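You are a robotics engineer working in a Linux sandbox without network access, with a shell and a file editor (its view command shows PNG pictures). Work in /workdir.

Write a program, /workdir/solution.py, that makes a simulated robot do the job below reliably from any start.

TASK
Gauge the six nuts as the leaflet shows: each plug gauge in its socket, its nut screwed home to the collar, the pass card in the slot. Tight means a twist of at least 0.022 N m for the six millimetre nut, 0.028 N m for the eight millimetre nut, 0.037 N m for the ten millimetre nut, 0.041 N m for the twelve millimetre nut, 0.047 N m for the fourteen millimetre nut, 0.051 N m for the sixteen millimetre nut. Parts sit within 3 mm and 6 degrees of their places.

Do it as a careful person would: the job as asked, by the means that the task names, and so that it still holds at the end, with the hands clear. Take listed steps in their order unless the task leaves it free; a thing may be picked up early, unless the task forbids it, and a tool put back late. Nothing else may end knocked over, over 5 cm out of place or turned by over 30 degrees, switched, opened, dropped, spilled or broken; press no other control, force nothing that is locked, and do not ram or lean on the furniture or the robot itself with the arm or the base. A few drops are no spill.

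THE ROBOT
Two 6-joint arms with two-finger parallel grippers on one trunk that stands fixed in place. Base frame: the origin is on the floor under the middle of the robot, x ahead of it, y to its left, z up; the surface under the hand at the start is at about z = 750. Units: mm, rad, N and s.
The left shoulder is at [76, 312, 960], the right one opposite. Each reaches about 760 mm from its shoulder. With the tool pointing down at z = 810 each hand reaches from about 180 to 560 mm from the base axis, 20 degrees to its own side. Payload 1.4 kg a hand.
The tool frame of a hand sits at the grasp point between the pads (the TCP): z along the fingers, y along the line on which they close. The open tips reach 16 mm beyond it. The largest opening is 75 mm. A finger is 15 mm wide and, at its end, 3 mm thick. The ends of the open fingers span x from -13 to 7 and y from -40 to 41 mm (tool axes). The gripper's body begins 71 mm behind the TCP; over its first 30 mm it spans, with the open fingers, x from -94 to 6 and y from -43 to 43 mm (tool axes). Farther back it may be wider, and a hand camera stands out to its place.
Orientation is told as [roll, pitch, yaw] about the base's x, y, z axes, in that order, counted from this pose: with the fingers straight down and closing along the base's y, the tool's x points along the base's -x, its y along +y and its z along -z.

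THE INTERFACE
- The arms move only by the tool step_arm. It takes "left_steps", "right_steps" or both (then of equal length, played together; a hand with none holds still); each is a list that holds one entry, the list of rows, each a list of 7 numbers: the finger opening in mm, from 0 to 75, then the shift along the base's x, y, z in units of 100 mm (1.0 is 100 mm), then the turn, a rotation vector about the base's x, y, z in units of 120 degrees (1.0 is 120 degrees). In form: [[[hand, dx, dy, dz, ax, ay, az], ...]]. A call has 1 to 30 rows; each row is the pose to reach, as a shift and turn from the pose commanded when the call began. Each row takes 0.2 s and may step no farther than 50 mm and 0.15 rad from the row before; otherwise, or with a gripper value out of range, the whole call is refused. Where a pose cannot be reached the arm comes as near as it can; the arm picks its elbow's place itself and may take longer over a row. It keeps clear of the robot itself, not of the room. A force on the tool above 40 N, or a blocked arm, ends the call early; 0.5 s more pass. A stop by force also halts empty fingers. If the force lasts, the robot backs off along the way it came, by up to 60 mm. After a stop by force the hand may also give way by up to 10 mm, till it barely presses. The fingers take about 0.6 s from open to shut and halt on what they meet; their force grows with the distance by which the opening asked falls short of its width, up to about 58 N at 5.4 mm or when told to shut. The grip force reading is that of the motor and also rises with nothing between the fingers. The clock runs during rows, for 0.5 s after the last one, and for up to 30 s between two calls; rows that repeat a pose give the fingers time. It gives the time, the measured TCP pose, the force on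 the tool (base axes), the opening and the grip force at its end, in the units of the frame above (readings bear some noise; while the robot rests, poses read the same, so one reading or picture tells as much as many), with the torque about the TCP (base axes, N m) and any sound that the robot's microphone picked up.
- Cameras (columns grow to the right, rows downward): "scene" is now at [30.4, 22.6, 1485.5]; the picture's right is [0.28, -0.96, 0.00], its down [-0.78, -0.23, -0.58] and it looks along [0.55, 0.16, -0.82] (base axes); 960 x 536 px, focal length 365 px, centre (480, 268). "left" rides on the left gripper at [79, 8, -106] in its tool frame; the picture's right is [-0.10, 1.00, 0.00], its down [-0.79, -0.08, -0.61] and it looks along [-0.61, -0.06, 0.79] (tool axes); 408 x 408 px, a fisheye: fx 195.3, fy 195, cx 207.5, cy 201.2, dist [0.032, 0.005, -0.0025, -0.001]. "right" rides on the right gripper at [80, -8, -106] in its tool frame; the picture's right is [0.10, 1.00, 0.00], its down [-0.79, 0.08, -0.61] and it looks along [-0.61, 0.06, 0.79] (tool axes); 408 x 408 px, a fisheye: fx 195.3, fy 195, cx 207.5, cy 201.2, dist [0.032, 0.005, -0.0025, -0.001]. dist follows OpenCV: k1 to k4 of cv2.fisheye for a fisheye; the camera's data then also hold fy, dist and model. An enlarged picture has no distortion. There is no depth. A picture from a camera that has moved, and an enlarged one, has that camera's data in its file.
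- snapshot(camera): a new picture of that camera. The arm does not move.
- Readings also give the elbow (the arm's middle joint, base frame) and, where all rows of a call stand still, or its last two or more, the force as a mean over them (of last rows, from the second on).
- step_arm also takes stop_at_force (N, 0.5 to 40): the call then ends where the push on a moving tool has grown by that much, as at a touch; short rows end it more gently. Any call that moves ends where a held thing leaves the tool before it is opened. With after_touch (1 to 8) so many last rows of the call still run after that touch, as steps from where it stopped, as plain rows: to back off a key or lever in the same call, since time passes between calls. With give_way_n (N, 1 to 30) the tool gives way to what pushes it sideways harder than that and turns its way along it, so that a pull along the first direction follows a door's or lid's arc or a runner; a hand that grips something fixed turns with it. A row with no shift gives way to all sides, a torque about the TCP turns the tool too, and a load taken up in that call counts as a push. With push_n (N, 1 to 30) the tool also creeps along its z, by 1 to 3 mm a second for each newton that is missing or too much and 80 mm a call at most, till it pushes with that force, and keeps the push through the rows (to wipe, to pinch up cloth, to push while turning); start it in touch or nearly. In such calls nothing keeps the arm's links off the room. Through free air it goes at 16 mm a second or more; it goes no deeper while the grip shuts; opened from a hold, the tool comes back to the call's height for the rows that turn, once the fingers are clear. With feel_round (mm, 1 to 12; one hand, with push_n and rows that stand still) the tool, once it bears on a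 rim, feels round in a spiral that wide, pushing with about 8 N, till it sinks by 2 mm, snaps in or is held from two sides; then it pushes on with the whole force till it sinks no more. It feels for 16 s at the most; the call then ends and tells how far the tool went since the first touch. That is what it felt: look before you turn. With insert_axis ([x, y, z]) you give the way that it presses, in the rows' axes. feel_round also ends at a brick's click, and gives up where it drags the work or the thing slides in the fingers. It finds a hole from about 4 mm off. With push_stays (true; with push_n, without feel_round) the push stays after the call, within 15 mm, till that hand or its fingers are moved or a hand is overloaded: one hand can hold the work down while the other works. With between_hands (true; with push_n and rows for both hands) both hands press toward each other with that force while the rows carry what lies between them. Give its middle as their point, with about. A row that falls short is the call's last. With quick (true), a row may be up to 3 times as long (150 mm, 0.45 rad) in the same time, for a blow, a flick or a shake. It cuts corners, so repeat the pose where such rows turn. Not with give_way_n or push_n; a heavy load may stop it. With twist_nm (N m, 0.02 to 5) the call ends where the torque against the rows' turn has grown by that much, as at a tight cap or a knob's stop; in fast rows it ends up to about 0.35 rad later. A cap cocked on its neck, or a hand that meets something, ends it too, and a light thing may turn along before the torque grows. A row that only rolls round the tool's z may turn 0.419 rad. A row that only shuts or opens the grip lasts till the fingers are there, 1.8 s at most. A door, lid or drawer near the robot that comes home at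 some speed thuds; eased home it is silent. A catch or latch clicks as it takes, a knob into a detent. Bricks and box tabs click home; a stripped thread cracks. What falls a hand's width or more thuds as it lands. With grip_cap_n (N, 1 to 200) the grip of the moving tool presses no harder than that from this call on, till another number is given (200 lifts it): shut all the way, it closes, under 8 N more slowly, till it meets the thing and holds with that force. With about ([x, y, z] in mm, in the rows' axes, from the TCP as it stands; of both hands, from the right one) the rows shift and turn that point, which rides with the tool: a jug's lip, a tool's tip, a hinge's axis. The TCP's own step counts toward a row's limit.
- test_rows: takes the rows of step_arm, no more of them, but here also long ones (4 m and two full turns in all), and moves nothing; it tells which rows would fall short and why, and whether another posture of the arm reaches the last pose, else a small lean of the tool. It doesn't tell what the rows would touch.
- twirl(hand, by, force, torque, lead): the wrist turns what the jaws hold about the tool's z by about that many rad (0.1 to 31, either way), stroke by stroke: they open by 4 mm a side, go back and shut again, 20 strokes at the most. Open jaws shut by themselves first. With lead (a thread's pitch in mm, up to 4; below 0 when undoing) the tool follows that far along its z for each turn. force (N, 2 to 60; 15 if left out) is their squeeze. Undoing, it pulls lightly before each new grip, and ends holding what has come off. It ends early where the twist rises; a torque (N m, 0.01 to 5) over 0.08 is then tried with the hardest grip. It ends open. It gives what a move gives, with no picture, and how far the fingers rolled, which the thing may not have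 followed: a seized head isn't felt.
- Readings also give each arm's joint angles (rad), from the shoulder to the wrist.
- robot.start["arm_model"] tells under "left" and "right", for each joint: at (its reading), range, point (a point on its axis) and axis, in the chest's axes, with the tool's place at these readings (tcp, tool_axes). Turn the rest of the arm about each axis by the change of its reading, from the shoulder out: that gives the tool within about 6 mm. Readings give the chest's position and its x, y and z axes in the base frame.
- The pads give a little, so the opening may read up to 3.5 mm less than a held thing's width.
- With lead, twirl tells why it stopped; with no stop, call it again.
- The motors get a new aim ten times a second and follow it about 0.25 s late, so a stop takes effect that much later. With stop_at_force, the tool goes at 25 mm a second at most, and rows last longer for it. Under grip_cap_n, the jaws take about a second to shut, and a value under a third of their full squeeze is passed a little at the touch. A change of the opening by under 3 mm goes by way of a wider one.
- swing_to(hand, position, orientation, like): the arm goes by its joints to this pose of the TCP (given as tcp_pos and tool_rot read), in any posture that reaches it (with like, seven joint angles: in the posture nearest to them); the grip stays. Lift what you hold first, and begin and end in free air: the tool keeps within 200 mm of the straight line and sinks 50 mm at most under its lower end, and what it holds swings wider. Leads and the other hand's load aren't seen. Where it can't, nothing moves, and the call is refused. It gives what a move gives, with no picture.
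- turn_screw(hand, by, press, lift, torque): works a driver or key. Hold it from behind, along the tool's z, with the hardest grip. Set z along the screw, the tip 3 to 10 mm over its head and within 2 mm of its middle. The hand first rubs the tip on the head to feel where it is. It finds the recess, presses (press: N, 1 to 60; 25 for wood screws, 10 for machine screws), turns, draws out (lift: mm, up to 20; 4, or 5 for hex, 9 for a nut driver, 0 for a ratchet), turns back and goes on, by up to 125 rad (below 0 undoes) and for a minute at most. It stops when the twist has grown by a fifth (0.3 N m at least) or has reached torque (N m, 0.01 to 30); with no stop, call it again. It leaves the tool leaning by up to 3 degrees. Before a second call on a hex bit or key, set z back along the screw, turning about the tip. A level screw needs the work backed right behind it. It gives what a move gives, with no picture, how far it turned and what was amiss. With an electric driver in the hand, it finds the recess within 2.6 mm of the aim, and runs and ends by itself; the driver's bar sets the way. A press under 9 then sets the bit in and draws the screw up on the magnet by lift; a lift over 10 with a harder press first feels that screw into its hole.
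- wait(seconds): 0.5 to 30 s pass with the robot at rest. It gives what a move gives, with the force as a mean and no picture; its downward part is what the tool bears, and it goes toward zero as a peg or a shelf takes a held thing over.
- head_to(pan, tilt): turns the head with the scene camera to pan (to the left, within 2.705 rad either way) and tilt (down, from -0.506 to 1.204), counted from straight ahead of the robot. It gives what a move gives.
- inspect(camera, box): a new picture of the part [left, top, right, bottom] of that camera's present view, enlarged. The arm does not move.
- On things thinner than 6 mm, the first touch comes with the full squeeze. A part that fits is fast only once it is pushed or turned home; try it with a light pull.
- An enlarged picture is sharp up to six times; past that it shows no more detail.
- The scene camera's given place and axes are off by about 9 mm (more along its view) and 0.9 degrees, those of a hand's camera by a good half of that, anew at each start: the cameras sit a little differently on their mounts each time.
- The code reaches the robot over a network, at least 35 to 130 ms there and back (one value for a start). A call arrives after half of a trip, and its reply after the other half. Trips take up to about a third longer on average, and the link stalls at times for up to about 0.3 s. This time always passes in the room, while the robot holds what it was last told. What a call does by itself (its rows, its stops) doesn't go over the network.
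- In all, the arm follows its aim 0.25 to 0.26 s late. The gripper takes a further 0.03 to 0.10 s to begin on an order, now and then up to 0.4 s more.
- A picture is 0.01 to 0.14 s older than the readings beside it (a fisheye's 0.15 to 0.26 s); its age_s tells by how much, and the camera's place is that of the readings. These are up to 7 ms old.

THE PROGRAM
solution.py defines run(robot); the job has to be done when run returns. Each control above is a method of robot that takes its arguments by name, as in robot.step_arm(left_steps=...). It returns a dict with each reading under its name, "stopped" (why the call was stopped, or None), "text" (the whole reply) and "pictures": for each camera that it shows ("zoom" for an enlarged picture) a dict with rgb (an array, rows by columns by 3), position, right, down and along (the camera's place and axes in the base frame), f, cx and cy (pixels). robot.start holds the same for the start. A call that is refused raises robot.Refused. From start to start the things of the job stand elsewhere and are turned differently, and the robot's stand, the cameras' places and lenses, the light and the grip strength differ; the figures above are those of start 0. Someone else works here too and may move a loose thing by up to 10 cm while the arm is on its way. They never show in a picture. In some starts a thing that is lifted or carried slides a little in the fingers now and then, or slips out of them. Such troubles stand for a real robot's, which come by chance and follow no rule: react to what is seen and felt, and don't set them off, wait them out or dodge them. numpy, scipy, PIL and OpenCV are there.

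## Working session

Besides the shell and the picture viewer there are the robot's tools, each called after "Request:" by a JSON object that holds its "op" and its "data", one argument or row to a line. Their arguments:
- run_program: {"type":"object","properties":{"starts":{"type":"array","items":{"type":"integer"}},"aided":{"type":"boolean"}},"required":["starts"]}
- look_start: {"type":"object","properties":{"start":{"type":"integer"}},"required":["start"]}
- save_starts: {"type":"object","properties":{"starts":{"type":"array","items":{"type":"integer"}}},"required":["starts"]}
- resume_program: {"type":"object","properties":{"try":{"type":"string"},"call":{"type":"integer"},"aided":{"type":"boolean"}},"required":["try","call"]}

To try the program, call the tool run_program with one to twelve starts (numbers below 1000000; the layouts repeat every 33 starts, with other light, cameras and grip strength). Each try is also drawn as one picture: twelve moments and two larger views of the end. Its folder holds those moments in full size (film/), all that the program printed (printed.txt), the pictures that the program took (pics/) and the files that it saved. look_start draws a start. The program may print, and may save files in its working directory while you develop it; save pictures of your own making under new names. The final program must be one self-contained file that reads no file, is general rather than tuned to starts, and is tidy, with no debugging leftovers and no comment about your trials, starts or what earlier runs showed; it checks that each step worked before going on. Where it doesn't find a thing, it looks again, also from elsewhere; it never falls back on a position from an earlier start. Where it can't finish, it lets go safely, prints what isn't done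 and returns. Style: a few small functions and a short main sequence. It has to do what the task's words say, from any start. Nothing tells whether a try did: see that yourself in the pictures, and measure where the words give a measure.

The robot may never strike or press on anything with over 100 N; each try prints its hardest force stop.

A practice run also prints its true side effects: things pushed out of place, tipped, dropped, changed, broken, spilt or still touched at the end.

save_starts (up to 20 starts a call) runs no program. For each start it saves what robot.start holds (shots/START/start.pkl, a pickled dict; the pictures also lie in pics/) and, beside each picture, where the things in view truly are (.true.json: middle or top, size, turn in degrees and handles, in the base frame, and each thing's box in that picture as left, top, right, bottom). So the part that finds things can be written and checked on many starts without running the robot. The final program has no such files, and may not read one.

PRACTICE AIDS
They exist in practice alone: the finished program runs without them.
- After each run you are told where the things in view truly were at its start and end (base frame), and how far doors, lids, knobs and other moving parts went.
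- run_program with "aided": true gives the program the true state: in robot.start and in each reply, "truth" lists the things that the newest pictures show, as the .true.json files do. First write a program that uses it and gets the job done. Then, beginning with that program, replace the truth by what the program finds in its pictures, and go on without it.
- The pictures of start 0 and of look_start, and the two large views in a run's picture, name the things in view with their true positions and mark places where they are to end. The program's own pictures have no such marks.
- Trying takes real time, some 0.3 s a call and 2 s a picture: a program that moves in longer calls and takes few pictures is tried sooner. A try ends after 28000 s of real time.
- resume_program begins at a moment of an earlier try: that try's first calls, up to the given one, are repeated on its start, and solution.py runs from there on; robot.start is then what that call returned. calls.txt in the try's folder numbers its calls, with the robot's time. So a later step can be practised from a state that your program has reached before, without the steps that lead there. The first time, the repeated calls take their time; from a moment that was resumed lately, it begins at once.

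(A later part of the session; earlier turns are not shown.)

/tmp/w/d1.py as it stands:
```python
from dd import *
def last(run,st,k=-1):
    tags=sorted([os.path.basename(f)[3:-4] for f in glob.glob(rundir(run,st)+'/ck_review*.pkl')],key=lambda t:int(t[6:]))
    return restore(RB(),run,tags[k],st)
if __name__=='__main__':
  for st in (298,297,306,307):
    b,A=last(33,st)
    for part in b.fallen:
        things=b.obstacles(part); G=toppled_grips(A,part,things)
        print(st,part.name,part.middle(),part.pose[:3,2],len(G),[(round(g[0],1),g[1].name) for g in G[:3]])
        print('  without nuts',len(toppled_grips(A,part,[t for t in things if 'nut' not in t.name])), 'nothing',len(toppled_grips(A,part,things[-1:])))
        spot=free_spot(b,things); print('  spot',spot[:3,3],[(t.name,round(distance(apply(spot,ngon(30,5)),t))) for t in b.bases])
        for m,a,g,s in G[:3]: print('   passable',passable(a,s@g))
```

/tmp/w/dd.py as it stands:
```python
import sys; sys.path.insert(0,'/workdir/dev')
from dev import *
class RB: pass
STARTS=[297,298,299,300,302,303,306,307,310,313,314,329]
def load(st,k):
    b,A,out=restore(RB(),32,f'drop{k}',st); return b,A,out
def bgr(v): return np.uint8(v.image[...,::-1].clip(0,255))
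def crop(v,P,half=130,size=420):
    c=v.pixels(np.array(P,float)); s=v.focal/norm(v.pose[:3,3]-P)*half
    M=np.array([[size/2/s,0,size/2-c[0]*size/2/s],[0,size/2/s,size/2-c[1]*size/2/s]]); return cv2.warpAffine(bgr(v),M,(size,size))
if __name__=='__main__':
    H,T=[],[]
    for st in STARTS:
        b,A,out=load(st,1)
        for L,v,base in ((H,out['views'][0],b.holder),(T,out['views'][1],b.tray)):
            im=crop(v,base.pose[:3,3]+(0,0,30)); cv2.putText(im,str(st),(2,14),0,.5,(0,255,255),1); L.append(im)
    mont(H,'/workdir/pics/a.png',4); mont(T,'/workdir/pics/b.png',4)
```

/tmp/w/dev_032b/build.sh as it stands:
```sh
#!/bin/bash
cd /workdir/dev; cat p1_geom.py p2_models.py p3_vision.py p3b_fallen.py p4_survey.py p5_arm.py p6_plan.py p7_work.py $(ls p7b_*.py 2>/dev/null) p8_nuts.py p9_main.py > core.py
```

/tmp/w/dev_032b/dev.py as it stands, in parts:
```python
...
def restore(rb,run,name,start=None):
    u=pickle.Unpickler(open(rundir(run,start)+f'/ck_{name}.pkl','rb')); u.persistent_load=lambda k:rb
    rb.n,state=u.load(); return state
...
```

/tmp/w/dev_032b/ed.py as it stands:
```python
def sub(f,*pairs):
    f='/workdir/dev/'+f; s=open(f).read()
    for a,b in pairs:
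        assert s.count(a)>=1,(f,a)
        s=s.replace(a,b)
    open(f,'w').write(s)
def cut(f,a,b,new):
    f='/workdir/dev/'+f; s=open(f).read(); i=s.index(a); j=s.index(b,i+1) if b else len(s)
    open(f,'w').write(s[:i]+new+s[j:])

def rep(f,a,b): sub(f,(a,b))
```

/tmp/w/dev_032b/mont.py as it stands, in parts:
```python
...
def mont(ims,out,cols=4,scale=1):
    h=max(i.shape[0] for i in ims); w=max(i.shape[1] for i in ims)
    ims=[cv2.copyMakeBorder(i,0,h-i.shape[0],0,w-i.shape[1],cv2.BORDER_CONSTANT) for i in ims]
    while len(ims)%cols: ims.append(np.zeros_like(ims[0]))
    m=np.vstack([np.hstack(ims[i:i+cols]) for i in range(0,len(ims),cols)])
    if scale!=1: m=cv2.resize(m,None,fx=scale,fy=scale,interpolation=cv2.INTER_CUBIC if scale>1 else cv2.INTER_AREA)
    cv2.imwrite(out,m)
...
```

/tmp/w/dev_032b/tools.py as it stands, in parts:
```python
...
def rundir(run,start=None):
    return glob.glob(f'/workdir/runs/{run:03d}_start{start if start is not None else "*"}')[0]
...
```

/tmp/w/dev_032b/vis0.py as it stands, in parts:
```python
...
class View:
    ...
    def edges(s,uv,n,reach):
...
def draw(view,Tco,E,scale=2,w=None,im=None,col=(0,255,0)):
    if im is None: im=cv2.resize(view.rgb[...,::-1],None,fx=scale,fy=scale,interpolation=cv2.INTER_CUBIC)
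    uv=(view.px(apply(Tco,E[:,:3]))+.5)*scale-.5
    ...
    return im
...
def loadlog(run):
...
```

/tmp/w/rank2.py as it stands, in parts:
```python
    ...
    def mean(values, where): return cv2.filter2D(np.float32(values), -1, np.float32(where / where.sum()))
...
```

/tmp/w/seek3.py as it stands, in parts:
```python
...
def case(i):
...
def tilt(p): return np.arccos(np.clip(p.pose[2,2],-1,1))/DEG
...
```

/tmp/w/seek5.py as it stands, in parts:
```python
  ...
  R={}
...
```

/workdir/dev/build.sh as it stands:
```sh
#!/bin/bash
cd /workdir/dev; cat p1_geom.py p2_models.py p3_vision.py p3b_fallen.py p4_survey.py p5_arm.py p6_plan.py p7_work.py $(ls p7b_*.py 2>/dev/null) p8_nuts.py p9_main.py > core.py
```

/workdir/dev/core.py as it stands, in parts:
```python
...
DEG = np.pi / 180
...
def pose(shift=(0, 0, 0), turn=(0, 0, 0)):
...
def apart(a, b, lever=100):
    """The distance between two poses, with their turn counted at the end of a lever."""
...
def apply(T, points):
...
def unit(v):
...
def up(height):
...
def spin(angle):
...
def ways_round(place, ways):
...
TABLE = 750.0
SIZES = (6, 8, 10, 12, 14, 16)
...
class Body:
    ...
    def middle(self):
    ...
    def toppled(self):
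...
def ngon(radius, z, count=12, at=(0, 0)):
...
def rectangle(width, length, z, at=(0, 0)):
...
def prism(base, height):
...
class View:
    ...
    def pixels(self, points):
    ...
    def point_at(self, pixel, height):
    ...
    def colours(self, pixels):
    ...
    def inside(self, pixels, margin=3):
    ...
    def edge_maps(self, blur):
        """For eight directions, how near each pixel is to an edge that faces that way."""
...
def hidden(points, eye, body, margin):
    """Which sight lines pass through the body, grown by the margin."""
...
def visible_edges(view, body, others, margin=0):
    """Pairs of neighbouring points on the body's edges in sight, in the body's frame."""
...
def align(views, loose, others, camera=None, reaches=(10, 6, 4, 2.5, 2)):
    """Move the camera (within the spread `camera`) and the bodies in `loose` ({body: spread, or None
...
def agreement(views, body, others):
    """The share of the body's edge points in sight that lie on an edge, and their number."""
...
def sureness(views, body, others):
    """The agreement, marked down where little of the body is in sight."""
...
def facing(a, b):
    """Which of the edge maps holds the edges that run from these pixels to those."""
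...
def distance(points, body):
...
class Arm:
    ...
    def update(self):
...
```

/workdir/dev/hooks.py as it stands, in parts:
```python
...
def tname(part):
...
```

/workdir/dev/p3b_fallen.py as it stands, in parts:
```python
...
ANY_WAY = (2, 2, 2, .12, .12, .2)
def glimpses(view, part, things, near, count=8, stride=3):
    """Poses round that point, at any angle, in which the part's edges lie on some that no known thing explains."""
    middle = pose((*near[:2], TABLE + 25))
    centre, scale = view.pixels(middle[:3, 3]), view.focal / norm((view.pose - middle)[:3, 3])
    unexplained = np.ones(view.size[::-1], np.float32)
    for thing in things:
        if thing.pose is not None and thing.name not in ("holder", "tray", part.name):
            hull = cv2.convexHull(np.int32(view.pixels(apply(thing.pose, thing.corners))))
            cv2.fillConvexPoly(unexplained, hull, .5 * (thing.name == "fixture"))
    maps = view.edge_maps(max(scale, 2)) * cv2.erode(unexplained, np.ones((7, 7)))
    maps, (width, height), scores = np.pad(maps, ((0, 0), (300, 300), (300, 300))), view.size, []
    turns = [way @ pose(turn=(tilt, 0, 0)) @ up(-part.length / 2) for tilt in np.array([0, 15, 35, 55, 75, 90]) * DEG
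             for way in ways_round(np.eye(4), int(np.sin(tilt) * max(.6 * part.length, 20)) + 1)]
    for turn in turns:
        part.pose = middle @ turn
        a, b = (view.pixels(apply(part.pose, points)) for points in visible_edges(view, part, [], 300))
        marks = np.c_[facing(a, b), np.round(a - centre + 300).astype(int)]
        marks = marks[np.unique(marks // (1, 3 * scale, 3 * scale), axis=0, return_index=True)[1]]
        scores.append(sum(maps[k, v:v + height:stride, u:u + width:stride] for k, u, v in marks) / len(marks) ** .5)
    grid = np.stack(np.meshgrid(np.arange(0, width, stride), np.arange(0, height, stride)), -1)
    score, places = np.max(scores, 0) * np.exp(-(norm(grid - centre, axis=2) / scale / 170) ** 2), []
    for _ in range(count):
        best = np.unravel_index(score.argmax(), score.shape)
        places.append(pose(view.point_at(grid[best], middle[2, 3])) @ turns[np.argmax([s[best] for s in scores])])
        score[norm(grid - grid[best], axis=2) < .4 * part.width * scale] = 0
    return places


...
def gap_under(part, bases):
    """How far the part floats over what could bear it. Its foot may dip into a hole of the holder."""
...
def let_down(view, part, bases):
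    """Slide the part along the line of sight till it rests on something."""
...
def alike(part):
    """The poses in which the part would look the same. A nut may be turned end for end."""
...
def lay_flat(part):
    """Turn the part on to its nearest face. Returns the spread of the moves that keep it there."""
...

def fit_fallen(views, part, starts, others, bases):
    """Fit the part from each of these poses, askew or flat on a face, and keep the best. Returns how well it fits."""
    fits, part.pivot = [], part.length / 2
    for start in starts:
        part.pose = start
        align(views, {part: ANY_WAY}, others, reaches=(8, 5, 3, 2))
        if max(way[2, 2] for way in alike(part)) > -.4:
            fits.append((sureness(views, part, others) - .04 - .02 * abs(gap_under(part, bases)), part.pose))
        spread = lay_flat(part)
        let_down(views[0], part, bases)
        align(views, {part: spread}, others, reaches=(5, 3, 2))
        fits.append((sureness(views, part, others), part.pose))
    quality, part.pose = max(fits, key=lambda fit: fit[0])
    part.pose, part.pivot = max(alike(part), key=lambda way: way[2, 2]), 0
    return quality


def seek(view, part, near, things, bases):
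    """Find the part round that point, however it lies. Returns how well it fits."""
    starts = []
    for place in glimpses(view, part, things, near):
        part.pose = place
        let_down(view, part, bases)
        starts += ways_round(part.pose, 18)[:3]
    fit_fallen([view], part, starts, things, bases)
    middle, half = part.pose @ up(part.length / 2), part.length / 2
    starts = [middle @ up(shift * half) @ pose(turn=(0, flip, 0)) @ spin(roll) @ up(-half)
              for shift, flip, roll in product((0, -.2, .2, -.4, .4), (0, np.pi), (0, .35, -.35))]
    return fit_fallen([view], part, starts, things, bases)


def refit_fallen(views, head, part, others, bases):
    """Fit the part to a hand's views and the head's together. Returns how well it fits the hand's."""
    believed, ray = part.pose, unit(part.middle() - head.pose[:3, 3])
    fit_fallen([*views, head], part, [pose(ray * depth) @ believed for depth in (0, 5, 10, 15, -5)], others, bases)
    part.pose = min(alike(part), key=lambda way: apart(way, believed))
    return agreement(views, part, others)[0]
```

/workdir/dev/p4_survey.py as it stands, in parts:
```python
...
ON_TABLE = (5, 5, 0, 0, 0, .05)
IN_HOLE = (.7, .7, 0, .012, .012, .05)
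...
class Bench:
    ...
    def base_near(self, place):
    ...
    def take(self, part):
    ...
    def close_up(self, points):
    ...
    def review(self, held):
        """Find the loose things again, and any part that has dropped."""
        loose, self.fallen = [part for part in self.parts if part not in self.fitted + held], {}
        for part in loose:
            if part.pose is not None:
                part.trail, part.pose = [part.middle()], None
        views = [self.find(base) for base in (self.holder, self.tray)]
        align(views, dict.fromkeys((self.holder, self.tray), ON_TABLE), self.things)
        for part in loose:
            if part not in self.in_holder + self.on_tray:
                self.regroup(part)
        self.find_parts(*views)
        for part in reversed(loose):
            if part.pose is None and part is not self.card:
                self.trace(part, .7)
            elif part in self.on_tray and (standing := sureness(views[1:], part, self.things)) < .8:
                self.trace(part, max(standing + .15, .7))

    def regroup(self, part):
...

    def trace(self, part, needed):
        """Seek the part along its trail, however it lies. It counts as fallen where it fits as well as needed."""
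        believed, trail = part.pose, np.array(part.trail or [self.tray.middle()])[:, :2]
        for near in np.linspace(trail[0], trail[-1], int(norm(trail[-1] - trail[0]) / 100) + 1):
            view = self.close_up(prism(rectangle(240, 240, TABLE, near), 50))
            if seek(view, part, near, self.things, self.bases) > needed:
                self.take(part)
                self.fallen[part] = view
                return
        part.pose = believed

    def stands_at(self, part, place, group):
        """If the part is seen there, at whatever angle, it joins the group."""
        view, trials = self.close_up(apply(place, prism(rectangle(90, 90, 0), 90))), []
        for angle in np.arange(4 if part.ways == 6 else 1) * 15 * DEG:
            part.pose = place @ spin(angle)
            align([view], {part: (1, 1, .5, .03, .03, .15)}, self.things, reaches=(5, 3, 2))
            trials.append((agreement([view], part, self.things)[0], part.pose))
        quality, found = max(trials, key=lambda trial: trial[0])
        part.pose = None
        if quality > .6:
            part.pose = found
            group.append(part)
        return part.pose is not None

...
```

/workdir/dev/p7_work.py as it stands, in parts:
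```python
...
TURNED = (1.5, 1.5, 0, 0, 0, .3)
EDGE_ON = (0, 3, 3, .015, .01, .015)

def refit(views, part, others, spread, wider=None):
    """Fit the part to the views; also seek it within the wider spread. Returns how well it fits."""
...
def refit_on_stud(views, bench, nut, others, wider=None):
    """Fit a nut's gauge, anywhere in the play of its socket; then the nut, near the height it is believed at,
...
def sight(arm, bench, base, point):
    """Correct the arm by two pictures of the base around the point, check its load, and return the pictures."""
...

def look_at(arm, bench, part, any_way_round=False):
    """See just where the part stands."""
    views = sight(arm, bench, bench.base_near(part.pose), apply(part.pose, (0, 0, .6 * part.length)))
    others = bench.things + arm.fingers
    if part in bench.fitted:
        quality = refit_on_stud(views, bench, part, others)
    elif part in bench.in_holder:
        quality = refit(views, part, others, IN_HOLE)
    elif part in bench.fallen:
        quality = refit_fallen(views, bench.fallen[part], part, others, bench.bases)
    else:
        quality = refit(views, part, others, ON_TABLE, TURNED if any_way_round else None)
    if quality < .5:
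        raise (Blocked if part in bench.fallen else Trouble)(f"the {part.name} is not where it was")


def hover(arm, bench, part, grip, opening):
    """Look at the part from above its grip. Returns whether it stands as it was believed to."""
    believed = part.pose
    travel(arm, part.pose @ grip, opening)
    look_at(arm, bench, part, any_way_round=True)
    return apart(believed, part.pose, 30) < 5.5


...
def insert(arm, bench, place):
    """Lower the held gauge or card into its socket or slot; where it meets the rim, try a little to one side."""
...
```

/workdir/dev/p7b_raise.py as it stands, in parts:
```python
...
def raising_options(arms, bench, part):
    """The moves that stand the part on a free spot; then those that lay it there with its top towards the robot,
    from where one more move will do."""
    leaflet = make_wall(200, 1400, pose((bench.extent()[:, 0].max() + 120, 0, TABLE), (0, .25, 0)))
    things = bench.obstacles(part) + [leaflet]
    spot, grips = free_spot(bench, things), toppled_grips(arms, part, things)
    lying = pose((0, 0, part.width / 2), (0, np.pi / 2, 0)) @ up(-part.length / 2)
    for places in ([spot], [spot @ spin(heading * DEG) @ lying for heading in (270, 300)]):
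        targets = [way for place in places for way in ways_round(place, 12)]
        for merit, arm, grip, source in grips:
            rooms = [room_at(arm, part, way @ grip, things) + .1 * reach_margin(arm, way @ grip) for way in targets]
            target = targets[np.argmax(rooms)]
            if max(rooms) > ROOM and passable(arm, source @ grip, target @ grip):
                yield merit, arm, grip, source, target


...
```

```bash
cd /workdir/dev; cat > /tmp/w/e44.py <<'EOF'
import sys; sys.path.insert(0,'/workdir/dev')
from ed import *
rep('p3b_fallen.py','''    turns = [way @ pose(turn=(tilt, 0, 0)) @ up(-part.length / 2) for tilt in np.array([0, 15, 35, 55, 75, 90]) * DEG
''','''    turns = [way @ pose(turn=(tilt, 0, 0)) @ up(-part.length / 2) for tilt in np.arange(8) * 18 * DEG
''')
rep('p3b_fallen.py','''> -.4:''','''> -.7:''')
rep('p3b_fallen.py','''    starts = []
    for place in glimpses(view, part, things, near):
        part.pose = place
        let_down(view, part, bases)
        starts += ways_round(part.pose, 18)[:3]
''','''    starts = []
    for place in glimpses(view, part, things, near):
        part.pose = place
        let_down(view, part, bases)
        starts += ways_round(part.pose, 18)[:3]
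''')
cut('p3b_fallen.py','def fit_fallen','def seek','''def fit_fallen(views, part, starts, others, bases):
    """Fit the part from each of these poses, askew or flat on a face, and keep the best. Returns how well it fits."""
    fits, part.pivot = [], part.length / 2
    for start in starts:
        part.pose = start
        align(views, {part: ANY_WAY}, others, reaches=(8, 5, 3, 2))
        askew = part.pose
        if max(way[2, 2] for way in alike(part)) > -.7:
            fits.append((sureness(views, part, others) - .04 - .02 * abs(gap_under(part, bases)), part.pose))
        for under in (bases, ()):
            part.pose = askew
            spread = lay_flat(part)
            let_down(views[0], part, under)
            if gap_under(part, bases) > -3:
                align(views, {part: spread}, others, reaches=(5, 3, 2))
                fits.append((sureness(views, part, others), part.pose))
    quality, part.pose = max(fits, key=lambda fit: fit[0], default=(0, part.pose))
    part.pose, part.pivot = max(alike(part), key=lambda way: way[2, 2]), 0
    return quality


''')
cut('p3b_fallen.py','def refit_fallen',None,'''def refit_fallen(views, head, part, others, bases):
    """Fit the part to a hand's views and the head's together. Returns how well it fits the hand's."""
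    believed, ray = part.pose, unit(part.middle() - head.pose[:3, 3])
    starts = [pose(ray * depth) @ believed @ spin(roll) for depth, roll in product((0, 6, 12, -5), (0, .35, -.35))]
    fit_fallen([*views, head], part, starts, others, bases)
    part.pose = min(alike(part), key=lambda way: apart(way, believed))
    return agreement(views, part, others)[0]


''')
rep('p4_survey.py','''        for part in reversed(loose):
            if part.pose is None and part is not self.card:
                self.trace(part, .7)
            elif part in self.on_tray and (standing := sureness(views[1:], part, self.things)) < .8:
                self.trace(part, max(standing + .15, .7))
''','''        for part in reversed(loose):
            if part.pose is None or part in self.on_tray and sureness(views[1:], part, self.things) < .8:
                self.trace(part)
''')
cut('p4_survey.py','    def trace','    def stands_at','''    def trace(self, part):
        """Seek a gauge or nut along its trail. It counts as fallen if it fits well, and better than where it stood."""
        believed, trail = part.pose, np.array(part.trail or [self.tray.middle()])[:, :2]
        for near in np.linspace(trail[0], trail[-1], int(norm(trail[-1] - trail[0]) / 100) + 1):
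            view = self.close_up(prism(rectangle(240, 240, TABLE, near), 50))
            standing = 0 if believed is None else sureness([view], part, self.things)
            if part.size and seek(view, part, near, self.things, self.bases) > max(standing + .15, .7):
                self.take(part)
                self.fallen[part] = view
                return
            part.pose = believed

''')
cut('p7_work.py','def look_at','def hover','''def look_at(arm, bench, part, from_aloft=False):
    """See just where the part stands. Close to a fallen one, the camera may be too low to make out a base."""
    base = bench.base_near(part.pose) if from_aloft or part not in bench.fallen else None
    views, others = sight(arm, bench, base, apply(part.pose, (0, 0, .6 * part.length))), bench.things + arm.fingers
    if part in bench.fitted:
        quality = refit_on_stud(views, bench, part, others)
    elif part in bench.in_holder:
        quality = refit(views, part, others, IN_HOLE)
    elif part in bench.on_tray:
        quality = refit(views, part, others, ON_TABLE, TURNED if from_aloft else None)
    elif from_aloft:
        quality = refit_fallen(views, bench.fallen[part], part, others, bench.bases)
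    else:
        quality = refit(views, part, others, SHIFTED, SHIFTED)
    if quality < .5:
        raise (Blocked if part in bench.fallen else Trouble)(f"the {part.name} is not where it was")


''')
rep('p7_work.py','look_at(arm, bench, part, any_way_round=True)','look_at(arm, bench, part, from_aloft=True)')
rep('p7_work.py','''EDGE_ON = (''','''SHIFTED = (1.5, 1.5, 1.5, .005, .005, .005)
EDGE_ON = (''')
rep('p7b_raise.py','''    """The moves that stand the part on a free spot; then those that lay it there with its top towards the robot,
    from where one more move will do."""''','''    """The moves that stand the part on a free spot; then those that lay it there with its top as far towards the
    robot as can be, for that is how it has to lie to be stood up."""''')
rep('p7b_raise.py','''    for places in ([spot], [spot @ spin(heading * DEG) @ lying for heading in (270, 300)]):
''','''    for places in [[spot]] + [[spot @ spin((285 + way * off) * DEG) @ lying for way in (-1, 1)] for off in (15, 45, 90)]:
''')
EOF
python3 /tmp/w/e44.py; ./build.sh; cd /tmp/w; cat > d2.py <<'EOF'
from d1 import *
import pickle
# offline seek on the logged close-ups of run 33
for st in (300,302,314,298,299,306):
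    log=loadlog(33,st)
    S=[l.split() for l in open(rundir(33,st)+'/dbg.txt') if 'SEEK' in l and 'gauge' in l]
    tags=sorted(int(os.path.basename(f)[9:-4]) for f in glob.glob(rundir(33,st)+'/ck_review*.pkl'))
    for l in S[:1]+S[2:3]+S[-1:]:
        n=int(l[0]); tag=min(t for t in tags if t>=n); b,A=restore(RB(),33,f'review{tag}',st)
        part=b.gauges[int(l[2][1:])]; v=b.view(log[n][2],'zoom'); t0=time.time()
        near=np.array([float(l[4][1:]),float(l[5][:-1])])
        q=seek(v,part,near,b.things,b.bases)
        print(st,n,'old',l[6],'q%.2f'%q,part.middle(),'tilt %.0f'%(np.arccos(part.pose[2,2])/DEG),' '.join(l[12:]),'%.0fs'%(time.time()-t0),end=' ')
        for step in range(4):
            if not part.toppled(): break
            o=next(raising_options(A,b,part),None)
            if o is None: print('NONE',end=''); break
            m,a,g,src,t=o; print(a.name[0],'m%.0f'%m,'up' if t[2,2]>.9 else 'lying',end='; '); part.pose=t
        print(flush=True)
EOF
(python3 d2.py > d2.txt 2>&1 & python3 seek5.py 1 > s1.txt 2>&1; wait); cat d2.txt s1.txt
```

```text
300 54 old q0.60 q0.71 [473.33 159.68 807.33] tilt 35 true [495.0, 225.0, 772.0] yaw 46.0 tilt 115 3s 4s l m17 up; 
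300 134 old q0.64 q0.63 [469.73 157.66 813.52] tilt 36 true [495.0, 225.0, 772.0] yaw 45.0 tilt 115 3s 4s l m31 up; 
300 487 old q0.68 q0.66 [470.36 155.98 812.87] tilt 36 true [494.0, 225.0, 772.0] yaw 44.0 tilt 115 3s 3s l m32 up; 
302 53 old q0.59 q0.59 [509.27  82.49 782.22] tilt 91 true [526.0, 99.0, 760.0] yaw -32.0 tilt 88 2s 4s l m7 lying; l m12 up; 
302 128 old q0.62 q0.84 [526.33  87.02 757.48] tilt 90 true [526.0, 99.0, 760.0] yaw -39.0 tilt 89 3s 4s NONE
302 467 old q0.61 q0.89 [527.35  86.65 757.69] tilt 91 true [526.0, 100.0, 759.0] yaw -60.0 tilt 89 3s 4s NONE
314 56 old q0.65 q0.83 [618.97 175.34 777.68] tilt 124 true [621.0, 163.0, 777.0] yaw 138.0 tilt 125 3s 3s l m15 lying; r m10 up; 
314 146 old q0.67 q0.89 [617.51 172.53 778.49] tilt 127 true [621.0, 163.0, 777.0] yaw 138.0 tilt 125 3s 3s l m10 lying; r m10 up; 
314 473 old q0.68 q0.84 [615.37 173.32 778.77] tilt 126 true [621.0, 163.0, 776.0] yaw 138.0 tilt 124 3s 3s l m11 lying; r m10 up; 
298 54 old q0.87 q0.90 [394.19 -26.73 782.67] tilt 92 true [394.0, -14.0, 782.0] yaw 90.0 tilt 90 3s 4s l m10 lying; r m10 up; 
298 128 old q0.92 q0.92 [394.25 -26.76 782.47] tilt 92 true [394.0, -14.0, 782.0] yaw 90.0 tilt 90 3s 3s l m10 lying; r m10 up; 
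298 458 old q0.90 q0.91 [394.6  -28.29 782.84] tilt 92 true [394.0, -14.0, 782.0] yaw 90.0 tilt 90 3s 3s r m12 lying; r m11 up; 
299 55 old q0.65 q0.81 [477.78 134.24 801.98] tilt 128 true [481.0, 167.0, 783.0] yaw -143.0 tilt 90 2s 3s l m6 lying; l m11 up; 
299 131 old q0.86 q0.96 [472.81 148.05 795.62] tilt 71 true [481.0, 167.0, 783.0] yaw -143.0 tilt 90 2s 3s l m15 up; 
299 256 old q0.93 q0.93 [ 345.65 -104.43  788.75] tilt 0 true [350.0, -93.0, 789.0] yaw 90.0 tilt 0 4s 3s 
306 57 old q0.62 q0.78 [547.13 241.99 813.03] tilt 26 true [568.0, 249.0, 802.0] yaw -140.0 tilt 26 2s 3s l m19 up; 
306 128 old q0.78 q0.77 [543.7  239.29 816.63] tilt 27 true [568.0, 249.0, 802.0] yaw -140.0 tilt 26 3s 3s l m31 up; 
306 200 old q0.89 q0.89 [389.64   1.79 790.  ] tilt 0 true [400.0, 6.0, 790.0] yaw 128.0 tilt 0 2s 4s 
24 306 M10 gauge q0.74 err [ 6.5 -4.4  9.8] tilt 98/95 3.6s
25 306 M8 nut    q0.90 err [ 1.8 -0.2 -3.5] tilt 90/90 2.6s | q0.87 [ 0.1  0.5 -0.5] 90 d0
26 306 M14 gauge q0.95 err [ 0.7 -0.   0. ] tilt 0/0 3.4s
27 306 M6 nut    q0.87 err [ 2.7 -1.2 -4.1] tilt 5/0 2.6s | q0.75 [0.  0.1 0. ] 0 d5 | q0.69 [-0.3  1.   0.1] 5 d8
28 307 M10 gauge q0.88 err [-0.5  0.2  0.9] tilt 92/90 3.3s
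29 307 M10 nut   q0.91 err [ 2.7 -1.6 -3. ] tilt 0/0 2.7s
30 307 M14 gauge q0.92 err [-0.1  0.1  0.5] tilt 90/90 3.4s | q0.93 [-0.2  0.1  0.5] 90 d0 | q0.91 [-0.1  0.1  0.5] 90 d0
31 307 M14 nut   q0.96 err [ 1.8 -1.5 -3. ] tilt 0/0 2.7s
32 310 M10 gauge q0.79 err [-33.7   0.6  18.8] tilt 124/90 3.8s
33 310 M14 nut   q0.85 err [-0.2 -0.  -0.6] tilt 85/90 2.7s | q0.83 [ 1.4 -0.4 -3. ] 90 d5 | q0.79 [0.1 0.  0. ] 90 d175
34 310 M16 gauge q0.98 err [0.8 0.7 0.5] tilt 90/90 3.5s | q0.90 [ 0.1 -0.2  0.5] 90 d0 | q0.87 [0.4 0.4 0.5] 90 d0
35 310 M8 nut    q0.94 err [ 2.2 -1.7 -3.5] tilt 90/90 2.5s | q0.90 [ 0.  -0.6 -0.5] 90 d0
36 313 M14 gauge q0.91 err [-0.6  0.2  0.8] tilt 89/90 3.6s | q0.89 [1.  0.5 0.5] 90 d1
37 313 M6 nut    q0.98 err [ 1.  -0.8 -3. ] tilt 90/90 2.7s | q0.82 [-0.2  0.7  0. ] 90 d0 | q0.86 [-0.3  0.5  0. ] 90 d0
38 313 M12 gauge q0.83 err [ 0.3 -0.1 -1. ] tilt 73/73 3.2s
39 313 M14 nut   q0.92 err [0.  0.2 0. ] tilt 90/90 2.7s | q0.87 [ 0.  -0.3  0. ] 90 d180 | q0.92 [ 0.2 -0.   0. ] 90 d180
40 314 M10 gauge q0.82 err [ 0.1 -0.3  0.5] tilt 90/90 3.6s
41 314 M8 nut    q0.89 err [0.3 0.  0. ] tilt 0/0 2.7s | q0.77 [ 0.3 -0.   0. ] 0 d0
42 314 M12 gauge q0.88 err [-1.1 -0.2  0.6] tilt 89/90 3.4s
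43 314 M12 nut   q0.82 err [-0.2 -0.2  0. ] tilt 0/0 2.8s | q0.83 [-0.1 -0.2  0. ] 0 d0
44 329 M10 gauge q0.94 err [0.  0.  0.5] tilt 90/90 2.8s | q0.84 [-0.2 -0.   0.5] 90 d0 | q0.89 [-0.1  0.1  0.5] 90 d0
45 329 M12 nut   q0.62 err [-0.6 -0.4  0. ] tilt 0/0 2.7s | q0.58 [-0.7  0.1  0. ] 0 d0 | q0.52 [-1.2 -0.5  0. ] 0 d0
46 329 M16 gauge q0.78 err [11.2  8.   4.7] tilt 104/90 3.2s | q0.60 [12.8  9.2  0.5] 90 d14 | q0.69 [16.1 11.5  0.5] 90 d14
47 329 M14 nut   q0.87 err [-0.1 -0.6  0. ] tilt 90/90 2.7s | q0.89 [-0.3 -0.9  0. ] 90 d180 | q0.84 [-0.1 -1.2  0. ] 90 d0
```

```bash
cd /tmp/w; cat > mk33.py <<'EOF'
from d1 import *
from hooks import tname
i=48
for st in STARTS:
    log=loadlog(33,st); seen=set()
    S=[l.split() for l in open(rundir(33,st)+'/dbg.txt') if 'SEEK' in l and 'gauge' in l]
    tags=sorted(int(os.path.basename(f)[9:-4]) for f in glob.glob(rundir(33,st)+'/ck_review*.pkl'))
    for l in S[:1]+(S[2:3] if st in (299,300,302,306,314) else []):
        n=int(l[0]); tag=min(t for t in tags if t>=n); b,A=restore(RB(),33,f'review{tag}',st)
        part=b.gauges[int(l[2][1:])]; v=b.view(log[n][2],'zoom'); T=log[n][2]['truth']
        t=[t for t in T if t['name'].startswith(tname(part))][0]
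        H=[t for k in range(n,0,-1) for t in log[k][2].get('truth') or [] if 'holder' in t['name']][0]
        off=b.holder.middle()-H['centre']; off[2]=0
        near=np.array([float(l[4][1:]),float(l[5][:-1]),0]); b.robot=None; b.wide=None; b.fallen={}
        for a in A: a.robot=None; a.lens.image=None
        v.image=np.uint8(v.image.clip(0,255)+.5) if 0 else np.float16(v.image)
        pickle.dump(dict(b=b,A=A,name=part.name,views=[v],hand=[],centre=t['centre']+off,tilt=t.get('tilt',0),origin=pose(near),st=st),open(f'drops/{i:02d}.pkl','wb')); print(i,st,part.name,t['centre'],t.get('tilt'),off); i+=1
EOF
mkdir -p /tmp/w/x; cd /tmp/w; python3 mk33.py; cat > col.py <<'EOF'
from dd import *
from seek3 import case
C={s:[] for s in SIZES}
for i in range(0,65,2):
    s=case(i); v=s['views'][0]; b=s['b']
    for g in b.in_holder:
        if g.size and g.pose is not None:
            P=apply(g.pose,np.vstack([ngon(.4*g.width,z,6) for z in (30,40,50)])); px=v.pixels(P)
            if v.inside(px).all(): C[g.size].append(np.median(v.colours(px[None])[0],0))
for k,c in C.items():
    c=np.array(c); u=unit(c); print(k,len(c),np.median(c,0),np.median(u,0),'spread',np.percentile(norm(u-np.median(u,0),axis=1),(50,90,100)))
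L=[]
for i in list(range(0,48,2))+list(range(48,65)):
    s=case(i); im=crop(s['views'][0],np.array(s['centre']),70,220); cv2.putText(im,f"{i} {s['name']}",(2,14),0,.5,(0,255,255),1); L.append(im)
mont(L,'/workdir/pics/a.png',9)
EOF
python3 col.py
```

```text
48 297 M14 gauge [409.0, 209.0, 785.0] 90 [-6.42  0.18  0.  ]
49 298 M8 gauge [394.0, -14.0, 782.0] 90 [  0.42 -12.45   0.  ]
50 299 M10 gauge [481.0, 167.0, 783.0] 90 [ -2.76 -13.41   0.  ]
51 299 M10 gauge [481.0, 167.0, 783.0] 90 [ -2.79 -13.37   0.  ]
52 300 M12 gauge [495.0, 225.0, 772.0] 115 [-12.33  -9.9    0.  ]
53 300 M12 gauge [495.0, 225.0, 772.0] 115 [-12.28  -9.84   0.  ]
54 302 M10 gauge [526.0, 99.0, 760.0] 88 [ -1.6  -12.16   0.  ]
55 302 M10 gauge [526.0, 99.0, 760.0] 89 [ -1.74 -12.1    0.  ]
56 303 M6 gauge [517.0, 0.0, 755.0] 90 [-0.5   6.62  0.  ]
57 306 M16 gauge [568.0, 249.0, 802.0] 26 [-12.29  -3.43   0.  ]
58 306 M16 gauge [568.0, 249.0, 802.0] 26 [-12.25  -3.48   0.  ]
59 307 M8 gauge [378.0, -17.0, 756.0] 90 [-10.22   7.11   0.  ]
60 310 M6 gauge [497.0, 277.0, 781.0] 90 [ 0.39 -3.04  0.  ]
61 313 M14 gauge [422.0, 194.0, 785.0] 90 [-4.27 -2.59  0.  ]
62 314 M12 gauge [621.0, 163.0, 777.0] 125 [-1.62 10.96  0.  ]
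63 314 M12 gauge [621.0, 163.0, 777.0] 125 [-1.67 10.93  0.  ]
64 329 M8 gauge [351.0, 214.0, 782.0] 90 [-0.84 10.74  0.  ]
6 28 [177.61 152.55 124.04] [0.67 0.58 0.46] spread [0.03 0.06 0.07]
8 23 [166.85 128.37  32.33] [0.79 0.59 0.17] spread [0.02 0.05 0.06]
10 20 [152.18  68.19  44.1 ] [0.88 0.39 0.26] spread [0.03 0.06 0.07]
12 25 [ 87.23 108.12  58.81] [0.57 0.71 0.39] spread [0.03 0.08 0.12]
14 27 [ 79.58  80.83 101.29] [0.51 0.53 0.67] spread [0.04 0.08 0.12]
16 29 [103.96  72.79  97.76] [0.65 0.45 0.61] spread [0.03 0.07 0.08]
```

View /workdir/pics/a.png

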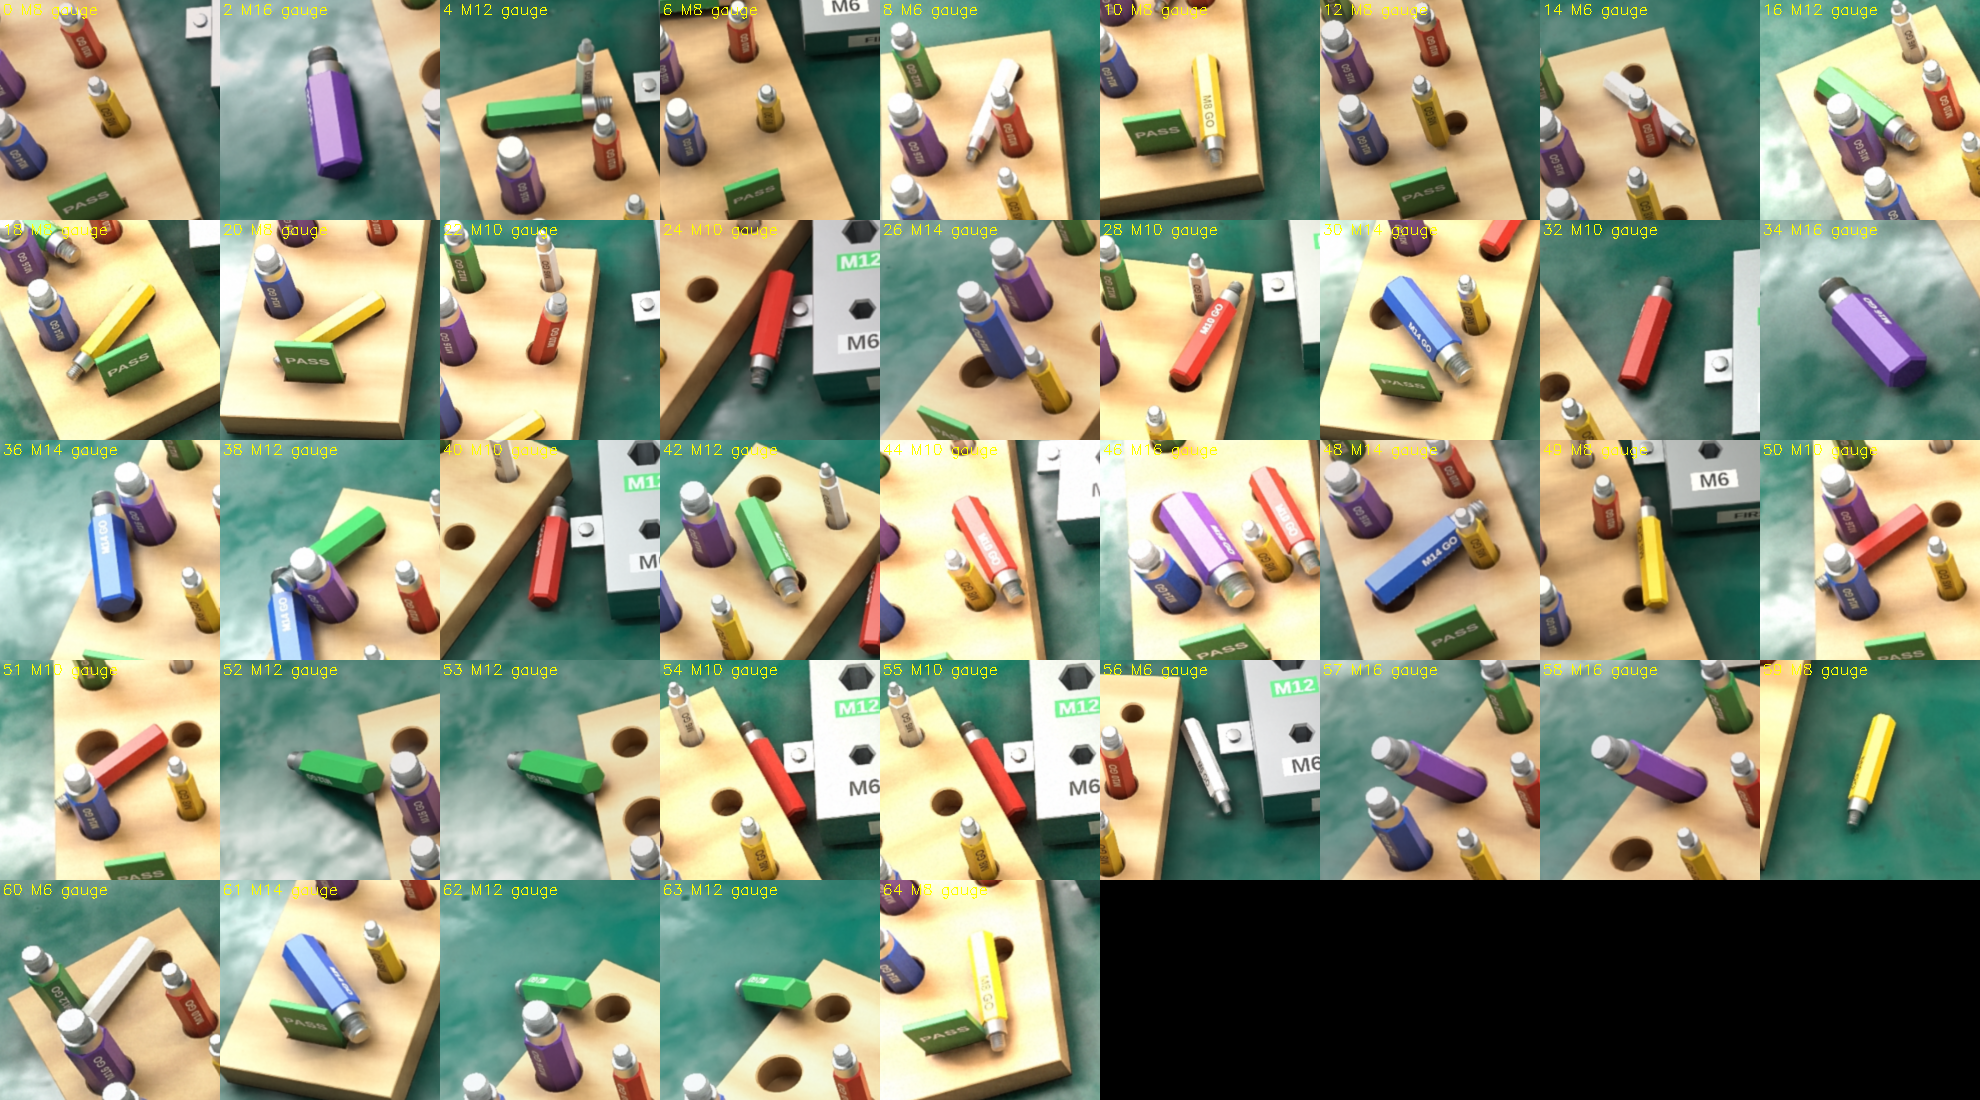

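```bash
cd /workdir/dev; cat > /tmp/w/e45.py <<'EOF'
import sys; sys.path.insert(0,'/workdir/dev')
from ed import *
rep('p3b_fallen.py','''        for under in (bases, ()):
''','''        for under in (bases, [base for base in bases if base.name == "tray"]):  # on top of a block, or beside it
''')
EOF
python3 /tmp/w/e45.py; ./build.sh; cd /tmp/w; cat > seek6.py <<'EOF'
from dd import *
from seek3 import case,tilt
import multiprocessing as mp
def one(i):
    s=case(i); v=s['views'][0]; part=s['part']; b=s['b']; t0=time.time(); bases=(b.fixture,b.holder,b.tray)
    q=core.seek(v,part,s['origin'][:3,3],b.things,bases); e=part.middle()-s['centre']
    px=norm(v.pixels(part.middle())-v.pixels(np.array(s['centre'])))/v.focal*norm(v.pose[:3,3]-part.middle())
    return i,s['name'],q,norm(e),px,tilt(part),s['tilt'],time.time()-t0,part.pose
G=list(range(0,48,2))+list(range(48,65)); N=list(range(1,48,2))
def test(I):
    with mp.Pool(2) as p: R=p.map(one,I)
    good=[r for r in R if r[3]<7 and min(abs(r[5]-r[6]),abs(180-r[5]-r[6]) if 'nut' in r[1] else 99)<12]
    print('good',len(good),'of',len(R),'found',sum(r[2]>.7 for r in good),'q',np.sort([r[2] for r in good])[:8],'t %.1f'%np.mean([r[7] for r in R]))
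    for r in R:
        if r not in good or r[2]<.7: print('  %d %s q%.2f err %.0f px %.0f tilt %.0f/%d'%r[:7])
    return R
if __name__=='__main__': test(G); test(N)
EOF
sed -i 's/if r not in good or/if r[0] not in [g[0] for g in good] or/' seek6.py; OMP_NUM_THREADS=1 python3 seek6.py
```

```text
good 21 of 41 found 21 q [0.81 0.82 0.83 0.84 0.85 0.88 0.88 0.89] t 3.4
  0 M8 gauge q0.54 err 94 px 89 tilt 115/0
  4 M12 gauge q0.76 err 23 px 16 tilt 126/90
  6 M8 gauge q0.54 err 89 px 85 tilt 116/6
  8 M6 gauge q0.69 err 52 px 50 tilt 90/90
  14 M6 gauge q0.67 err 95 px 59 tilt 0/90
  18 M8 gauge q0.85 err 25 px 20 tilt 130/90
  20 M8 gauge q0.77 err 22 px 16 tilt 127/90
  22 M10 gauge q0.85 err 13 px 2 tilt 16/15
  24 M10 gauge q0.74 err 13 px 12 tilt 98/95
  32 M10 gauge q0.79 err 39 px 19 tilt 124/90
  46 M16 gauge q0.78 err 15 px 16 tilt 104/90
  48 M14 gauge q0.81 err 22 px 1 tilt 125/90
  50 M10 gauge q0.81 err 28 px 20 tilt 130/90
  51 M10 gauge q0.96 err 15 px 4 tilt 71/90
  52 M12 gauge q0.68 err 66 px 51 tilt 35/115
  53 M12 gauge q0.63 err 72 px 51 tilt 36/115
  54 M10 gauge q0.59 err 27 px 1 tilt 91/88
  56 M6 gauge q0.77 err 18 px 16 tilt 90/90
  57 M16 gauge q0.77 err 14 px 1 tilt 26/26
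  58 M16 gauge q0.77 err 20 px 1 tilt 27/26
good 24 of 24 found 23 q [0.62 0.82 0.82 0.84 0.85 0.86 0.87 0.87] t 2.8
  45 M12 nut q0.62 err 1 px 1 tilt 0/0
```

```bash
cd /tmp/w; cat > fal2.py <<'EOF'
from core import *
import core
PAINT = dict(zip(SIZES, ((230, 225, 220), (235, 200, 45), (215, 80, 60), (75, 175, 85), (80, 115, 210), (150, 95, 190))))
OPT=dict(colour=1,prop=1,tilts=(0,.5,-.5,1,-1))
def painted(view, part):
    if "gauge" not in part.name or not OPT['colour']: return np.ones(view.size[::-1], np.float32)
    return np.exp(-((unit(view.image + 1) - unit(np.float32(PAINT[part.size]))) ** 2).sum(2) / .03)

def glimpses(view, part, things, near, count=8, stride=3):
    middle = pose((*near[:2], TABLE + 25))
    centre, scale = view.pixels(middle[:3, 3]), view.focal / norm((view.pose - middle)[:3, 3])
    unexplained = np.ones(view.size[::-1], np.float32)
    for thing in things:
        if thing.pose is not None and thing.name not in ("holder", "tray", part.name):
            hull = cv2.convexHull(np.int32(view.pixels(apply(thing.pose, thing.corners))))
            cv2.fillConvexPoly(unexplained, hull, .5 * (thing.name == "fixture"))
    unexplained=cv2.erode(unexplained, np.ones((7, 7)))
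    paint=cv2.dilate(cv2.blur(painted(view,part)*unexplained,(int(5*scale),)*2),np.ones((int(20*scale),)*2))
    maps = view.edge_maps(max(scale, 2)) * unexplained*(.3+paint)
    maps, (width, height), scores = np.pad(maps, ((0, 0), (300, 300), (300, 300))), view.size, []
    turns = [way @ pose(turn=(tilt, 0, 0)) @ up(-part.length / 2) for tilt in np.arange(8) * 18 * DEG
             for way in ways_round(np.eye(4), int(np.sin(tilt) * max(.6 * part.length, 20)) + 1)]
    for turn in turns:
        part.pose = middle @ turn
        a, b = (view.pixels(apply(part.pose, points)) for points in visible_edges(view, part, [], 300))
        marks = np.c_[facing(a, b), np.round(a - centre + 300).astype(int)]
        marks = marks[np.unique(marks // (1, 3 * scale, 3 * scale), axis=0, return_index=True)[1]]
        scores.append(sum(maps[k, v:v + height:stride, u:u + width:stride] for k, u, v in marks) / len(marks) ** .5)
    grid = np.stack(np.meshgrid(np.arange(0, width, stride), np.arange(0, height, stride)), -1)
    score, places = np.max(scores, 0) * np.exp(-(norm(grid - centre, axis=2) / scale / 170) ** 2), []
    for _ in range(count):
        best = np.unravel_index(score.argmax(), score.shape)
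        places.append(pose(view.point_at(grid[best], middle[2, 3])) @ turns[np.argmax([s[best] for s in scores])])
        score[norm(grid - grid[best], axis=2) < .4 * part.width * scale] = 0
    return places

def wrong_paint(view,part,others):
    if "gauge" not in part.name or not OPT['colour']: return 0
    points=apply(part.pose,np.vstack([ngon(.4*part.width,z,6) for z in np.linspace(4,56,8)]))
    for other in others:
        if other is not part and other.pose is not None and other.name not in('holder','tray','fixture'):
            points=points[~hidden(points,view.pose[:3,3],other,0)]
    if len(points)<6: return 1
    tint=unit(view.colours(view.pixels(points)[None])[0]+1)-unit(np.float32(PAINT[part.size]))
    return np.mean(norm(tint,axis=1)>.24)

def unpropped(part,others):
    if abs(part.pose[2,2])>.75 or not OPT['prop']: return 0
    points=apply(part.pose,part.edges[:,:3]); points=points[(points-part.middle())@part.pose[:3,2]*np.sign(part.pose[2,2])>-.1*part.length]
    return max(min(points[:,2].min()-TABLE,*(distance(points,o) for o in others if o is not part and o.pose is not None)),0)

def fit_fallen(views, part, starts, others, bases):
    fits, part.pivot = [], part.length / 2
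    def merit(): return sureness(views, part, others)-.3*wrong_paint(views[-1],part,others)
    for start in starts:
        part.pose = start
        align(views, {part: ANY_WAY}, others, reaches=(8, 5, 3, 2))
        askew = part.pose
        if max(way[2, 2] for way in alike(part)) > -.7:
            fits.append((merit() - .04 - .02 * abs(gap_under(part, bases))-.01*unpropped(part,others), part.pose))
        for under in (bases, [base for base in bases if base.name == "tray"]):
            part.pose = askew
            spread = lay_flat(part)
            let_down(views[0], part, under)
            if gap_under(part, bases) > -3 and not (fits and apart(fits[-1][1],part.pose)<.01):
                align(views, {part: spread}, others, reaches=(5, 3, 2))
                fits.append((merit(), part.pose))
    quality, part.pose = max(fits, key=lambda fit: fit[0], default=(0, part.pose))
    part.pose, part.pivot = max(alike(part), key=lambda way: way[2, 2]), 0
    return quality

def seek(view, part, near, things, bases):
    def rested(place):
        part.pose=place; let_down(view, part, bases); return part.pose
    starts = [way for place in glimpses(view, part, things, near) for way in ways_round(rested(place), 18)[:3]]
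    fit_fallen([view], part, starts, things, bases)
    half=part.length/2
    for _ in range(OPT.get('rounds',1)):
        middle = part.pose @ up(half)
        hinge=unit(np.cross((0,0,1),apply(inv(middle),view.pose[:3,3])))
        starts = [middle]+[middle @ up(shift * half) @ pose(turn=hinge*(tilt+flip)) for shift, flip, tilt in product((0, -.2, .2, -.4, .4), (0, np.pi), OPT['tilts'])]
        fit_fallen([view], part, [part.pose]+[rested(s@up(-half)) for s in starts], things, bases)
    return fit_fallen([view], part, ways_round(part.pose,18)[:3], things, bases)
EOF
cat > seek7.py <<'EOF'
import seek6,core,fal2,sys
core.seek=fal2.seek
if __name__=='__main__':
    fal2.OPT.update(eval('dict(%s)'%sys.argv[1])); seek6.test(seek6.G)
    if len(sys.argv)>2: seek6.test(seek6.N)
EOF
export OMP_NUM_THREADS=1; python3 seek7.py ""
```

```text
good 30 of 41 found 29 q [0.66 0.7  0.71 0.74 0.76 0.76 0.76 0.78] t 4.7
  0 M8 gauge q0.72 err 24 px 0 tilt 0/0
  8 M6 gauge q0.69 err 52 px 50 tilt 90/90
  18 M8 gauge q0.70 err 15 px 12 tilt 108/90
  22 M10 gauge q0.73 err 13 px 1 tilt 16/15
  24 M10 gauge q0.62 err 9 px 8 tilt 102/95
  50 M10 gauge q0.73 err 27 px 19 tilt 128/90
  51 M10 gauge q0.70 err 11 px 12 tilt 90/90
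  52 M12 gauge q0.66 err 9 px 5 tilt 118/115
  56 M6 gauge q0.78 err 18 px 16 tilt 90/90
  57 M16 gauge q0.61 err 17 px 10 tilt 29/26
  58 M16 gauge q0.55 err 15 px 10 tilt 24/26
  59 M8 gauge q0.66 err 1 px 1 tilt 90/90
```

```bash
cd /tmp/w; cat > seek8.py <<'EOF'
import seek6,core,fal2,sys
from seek6 import *
core.seek=fal2.seek
if __name__=='__main__':
    fal2.OPT.update(eval('dict(%s)'%sys.argv[1])); R=seek6.test(seek6.G); L=[]; C={}
    for r in R:
        s=case(r[0]); v=s['views'][0]; part=s['part']; part.pose=r[8]; b=s['b']
        w=fal2.wrong_paint(v,part,b.things)
        if r[4]<4:
            P=apply(part.pose,np.vstack([ngon(.4*part.width,z,6) for z in np.linspace(4,56,8)])); c=np.median(v.colours(v.pixels(P)[None])[0],0)
            C.setdefault(part.size,[]).append((r[0],round(w,2),c.round(),round(fal2.unpropped(part,b.things))))
        if r[3]>7 or r[2]<.7:
            im=draw(v,[part],b.things,1); v.image=np.float32(im[...,::-1]); im=crop(v,np.array(s['centre']),75,400); cv2.putText(im,"%d q%.2f w%.2f"%(r[0],r[2],w),(2,14),0,.5,(0,255,255),1); L.append(im)
    mont(L,'/workdir/pics/a.png',4)
    if len(sys.argv)>2:
      for k in sorted(C): print(k,*[f'{a}:{b} {c} {d};' for a,b,c,d in C[k]])
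EOF
export OMP_NUM_THREADS=1; python3 seek8.py "" 1 | tail -6
```

```text
6 14:0.0 [214. 208. 198.] 0; 60:0.0 [220. 216. 202.] 0;
8 0:0.15 [142. 108.  29.] 0; 6:0.21 [124. 102.  40.] 0; 10:0.56 [254. 235. 141.] 0; 12:0.08 [126.  98.  29.] 0; 20:0.43 [240. 225. 128.] 0; 49:0.0 [255. 228.  78.] 0; 59:0.5 [254. 249. 128.] 0; 64:0.67 [254. 254. 182.] 0;
10 22:0.23 [172.  73.  45.] 0; 28:0.29 [246. 133. 118.] 0; 32:0.0 [238. 120. 110.] 1; 40:0.0 [221.  98.  89.] 0; 44:0.67 [253. 208. 199.] 0; 54:0.0 [229.  75.  58.] 0; 55:0.0 [227.  74.  56.] 0;
12 4:0.0 [ 54. 130.  68.] 0; 16:0.68 [189. 253. 194.] 0; 38:0.0 [ 76. 172.  89.] 0; 42:0.04 [145. 230. 163.] 0; 53:0.02 [ 70. 195. 101.] 2; 62:0.06 [ 69. 166.  89.] 0; 63:0.04 [ 67. 171.  87.] 0;
14 26:0.46 [ 61.  65. 106.] 0; 30:0.12 [154. 188. 245.] 0; 36:0.42 [153. 196. 243.] 0; 48:0.17 [ 93. 120. 176.] 0; 61:0.36 [169. 204. 254.] 0;
16 2:0.0 [210. 173. 228.] 0; 34:0.0 [200. 165. 241.] 0; 46:0.19 [253. 227. 252.] 0;
```

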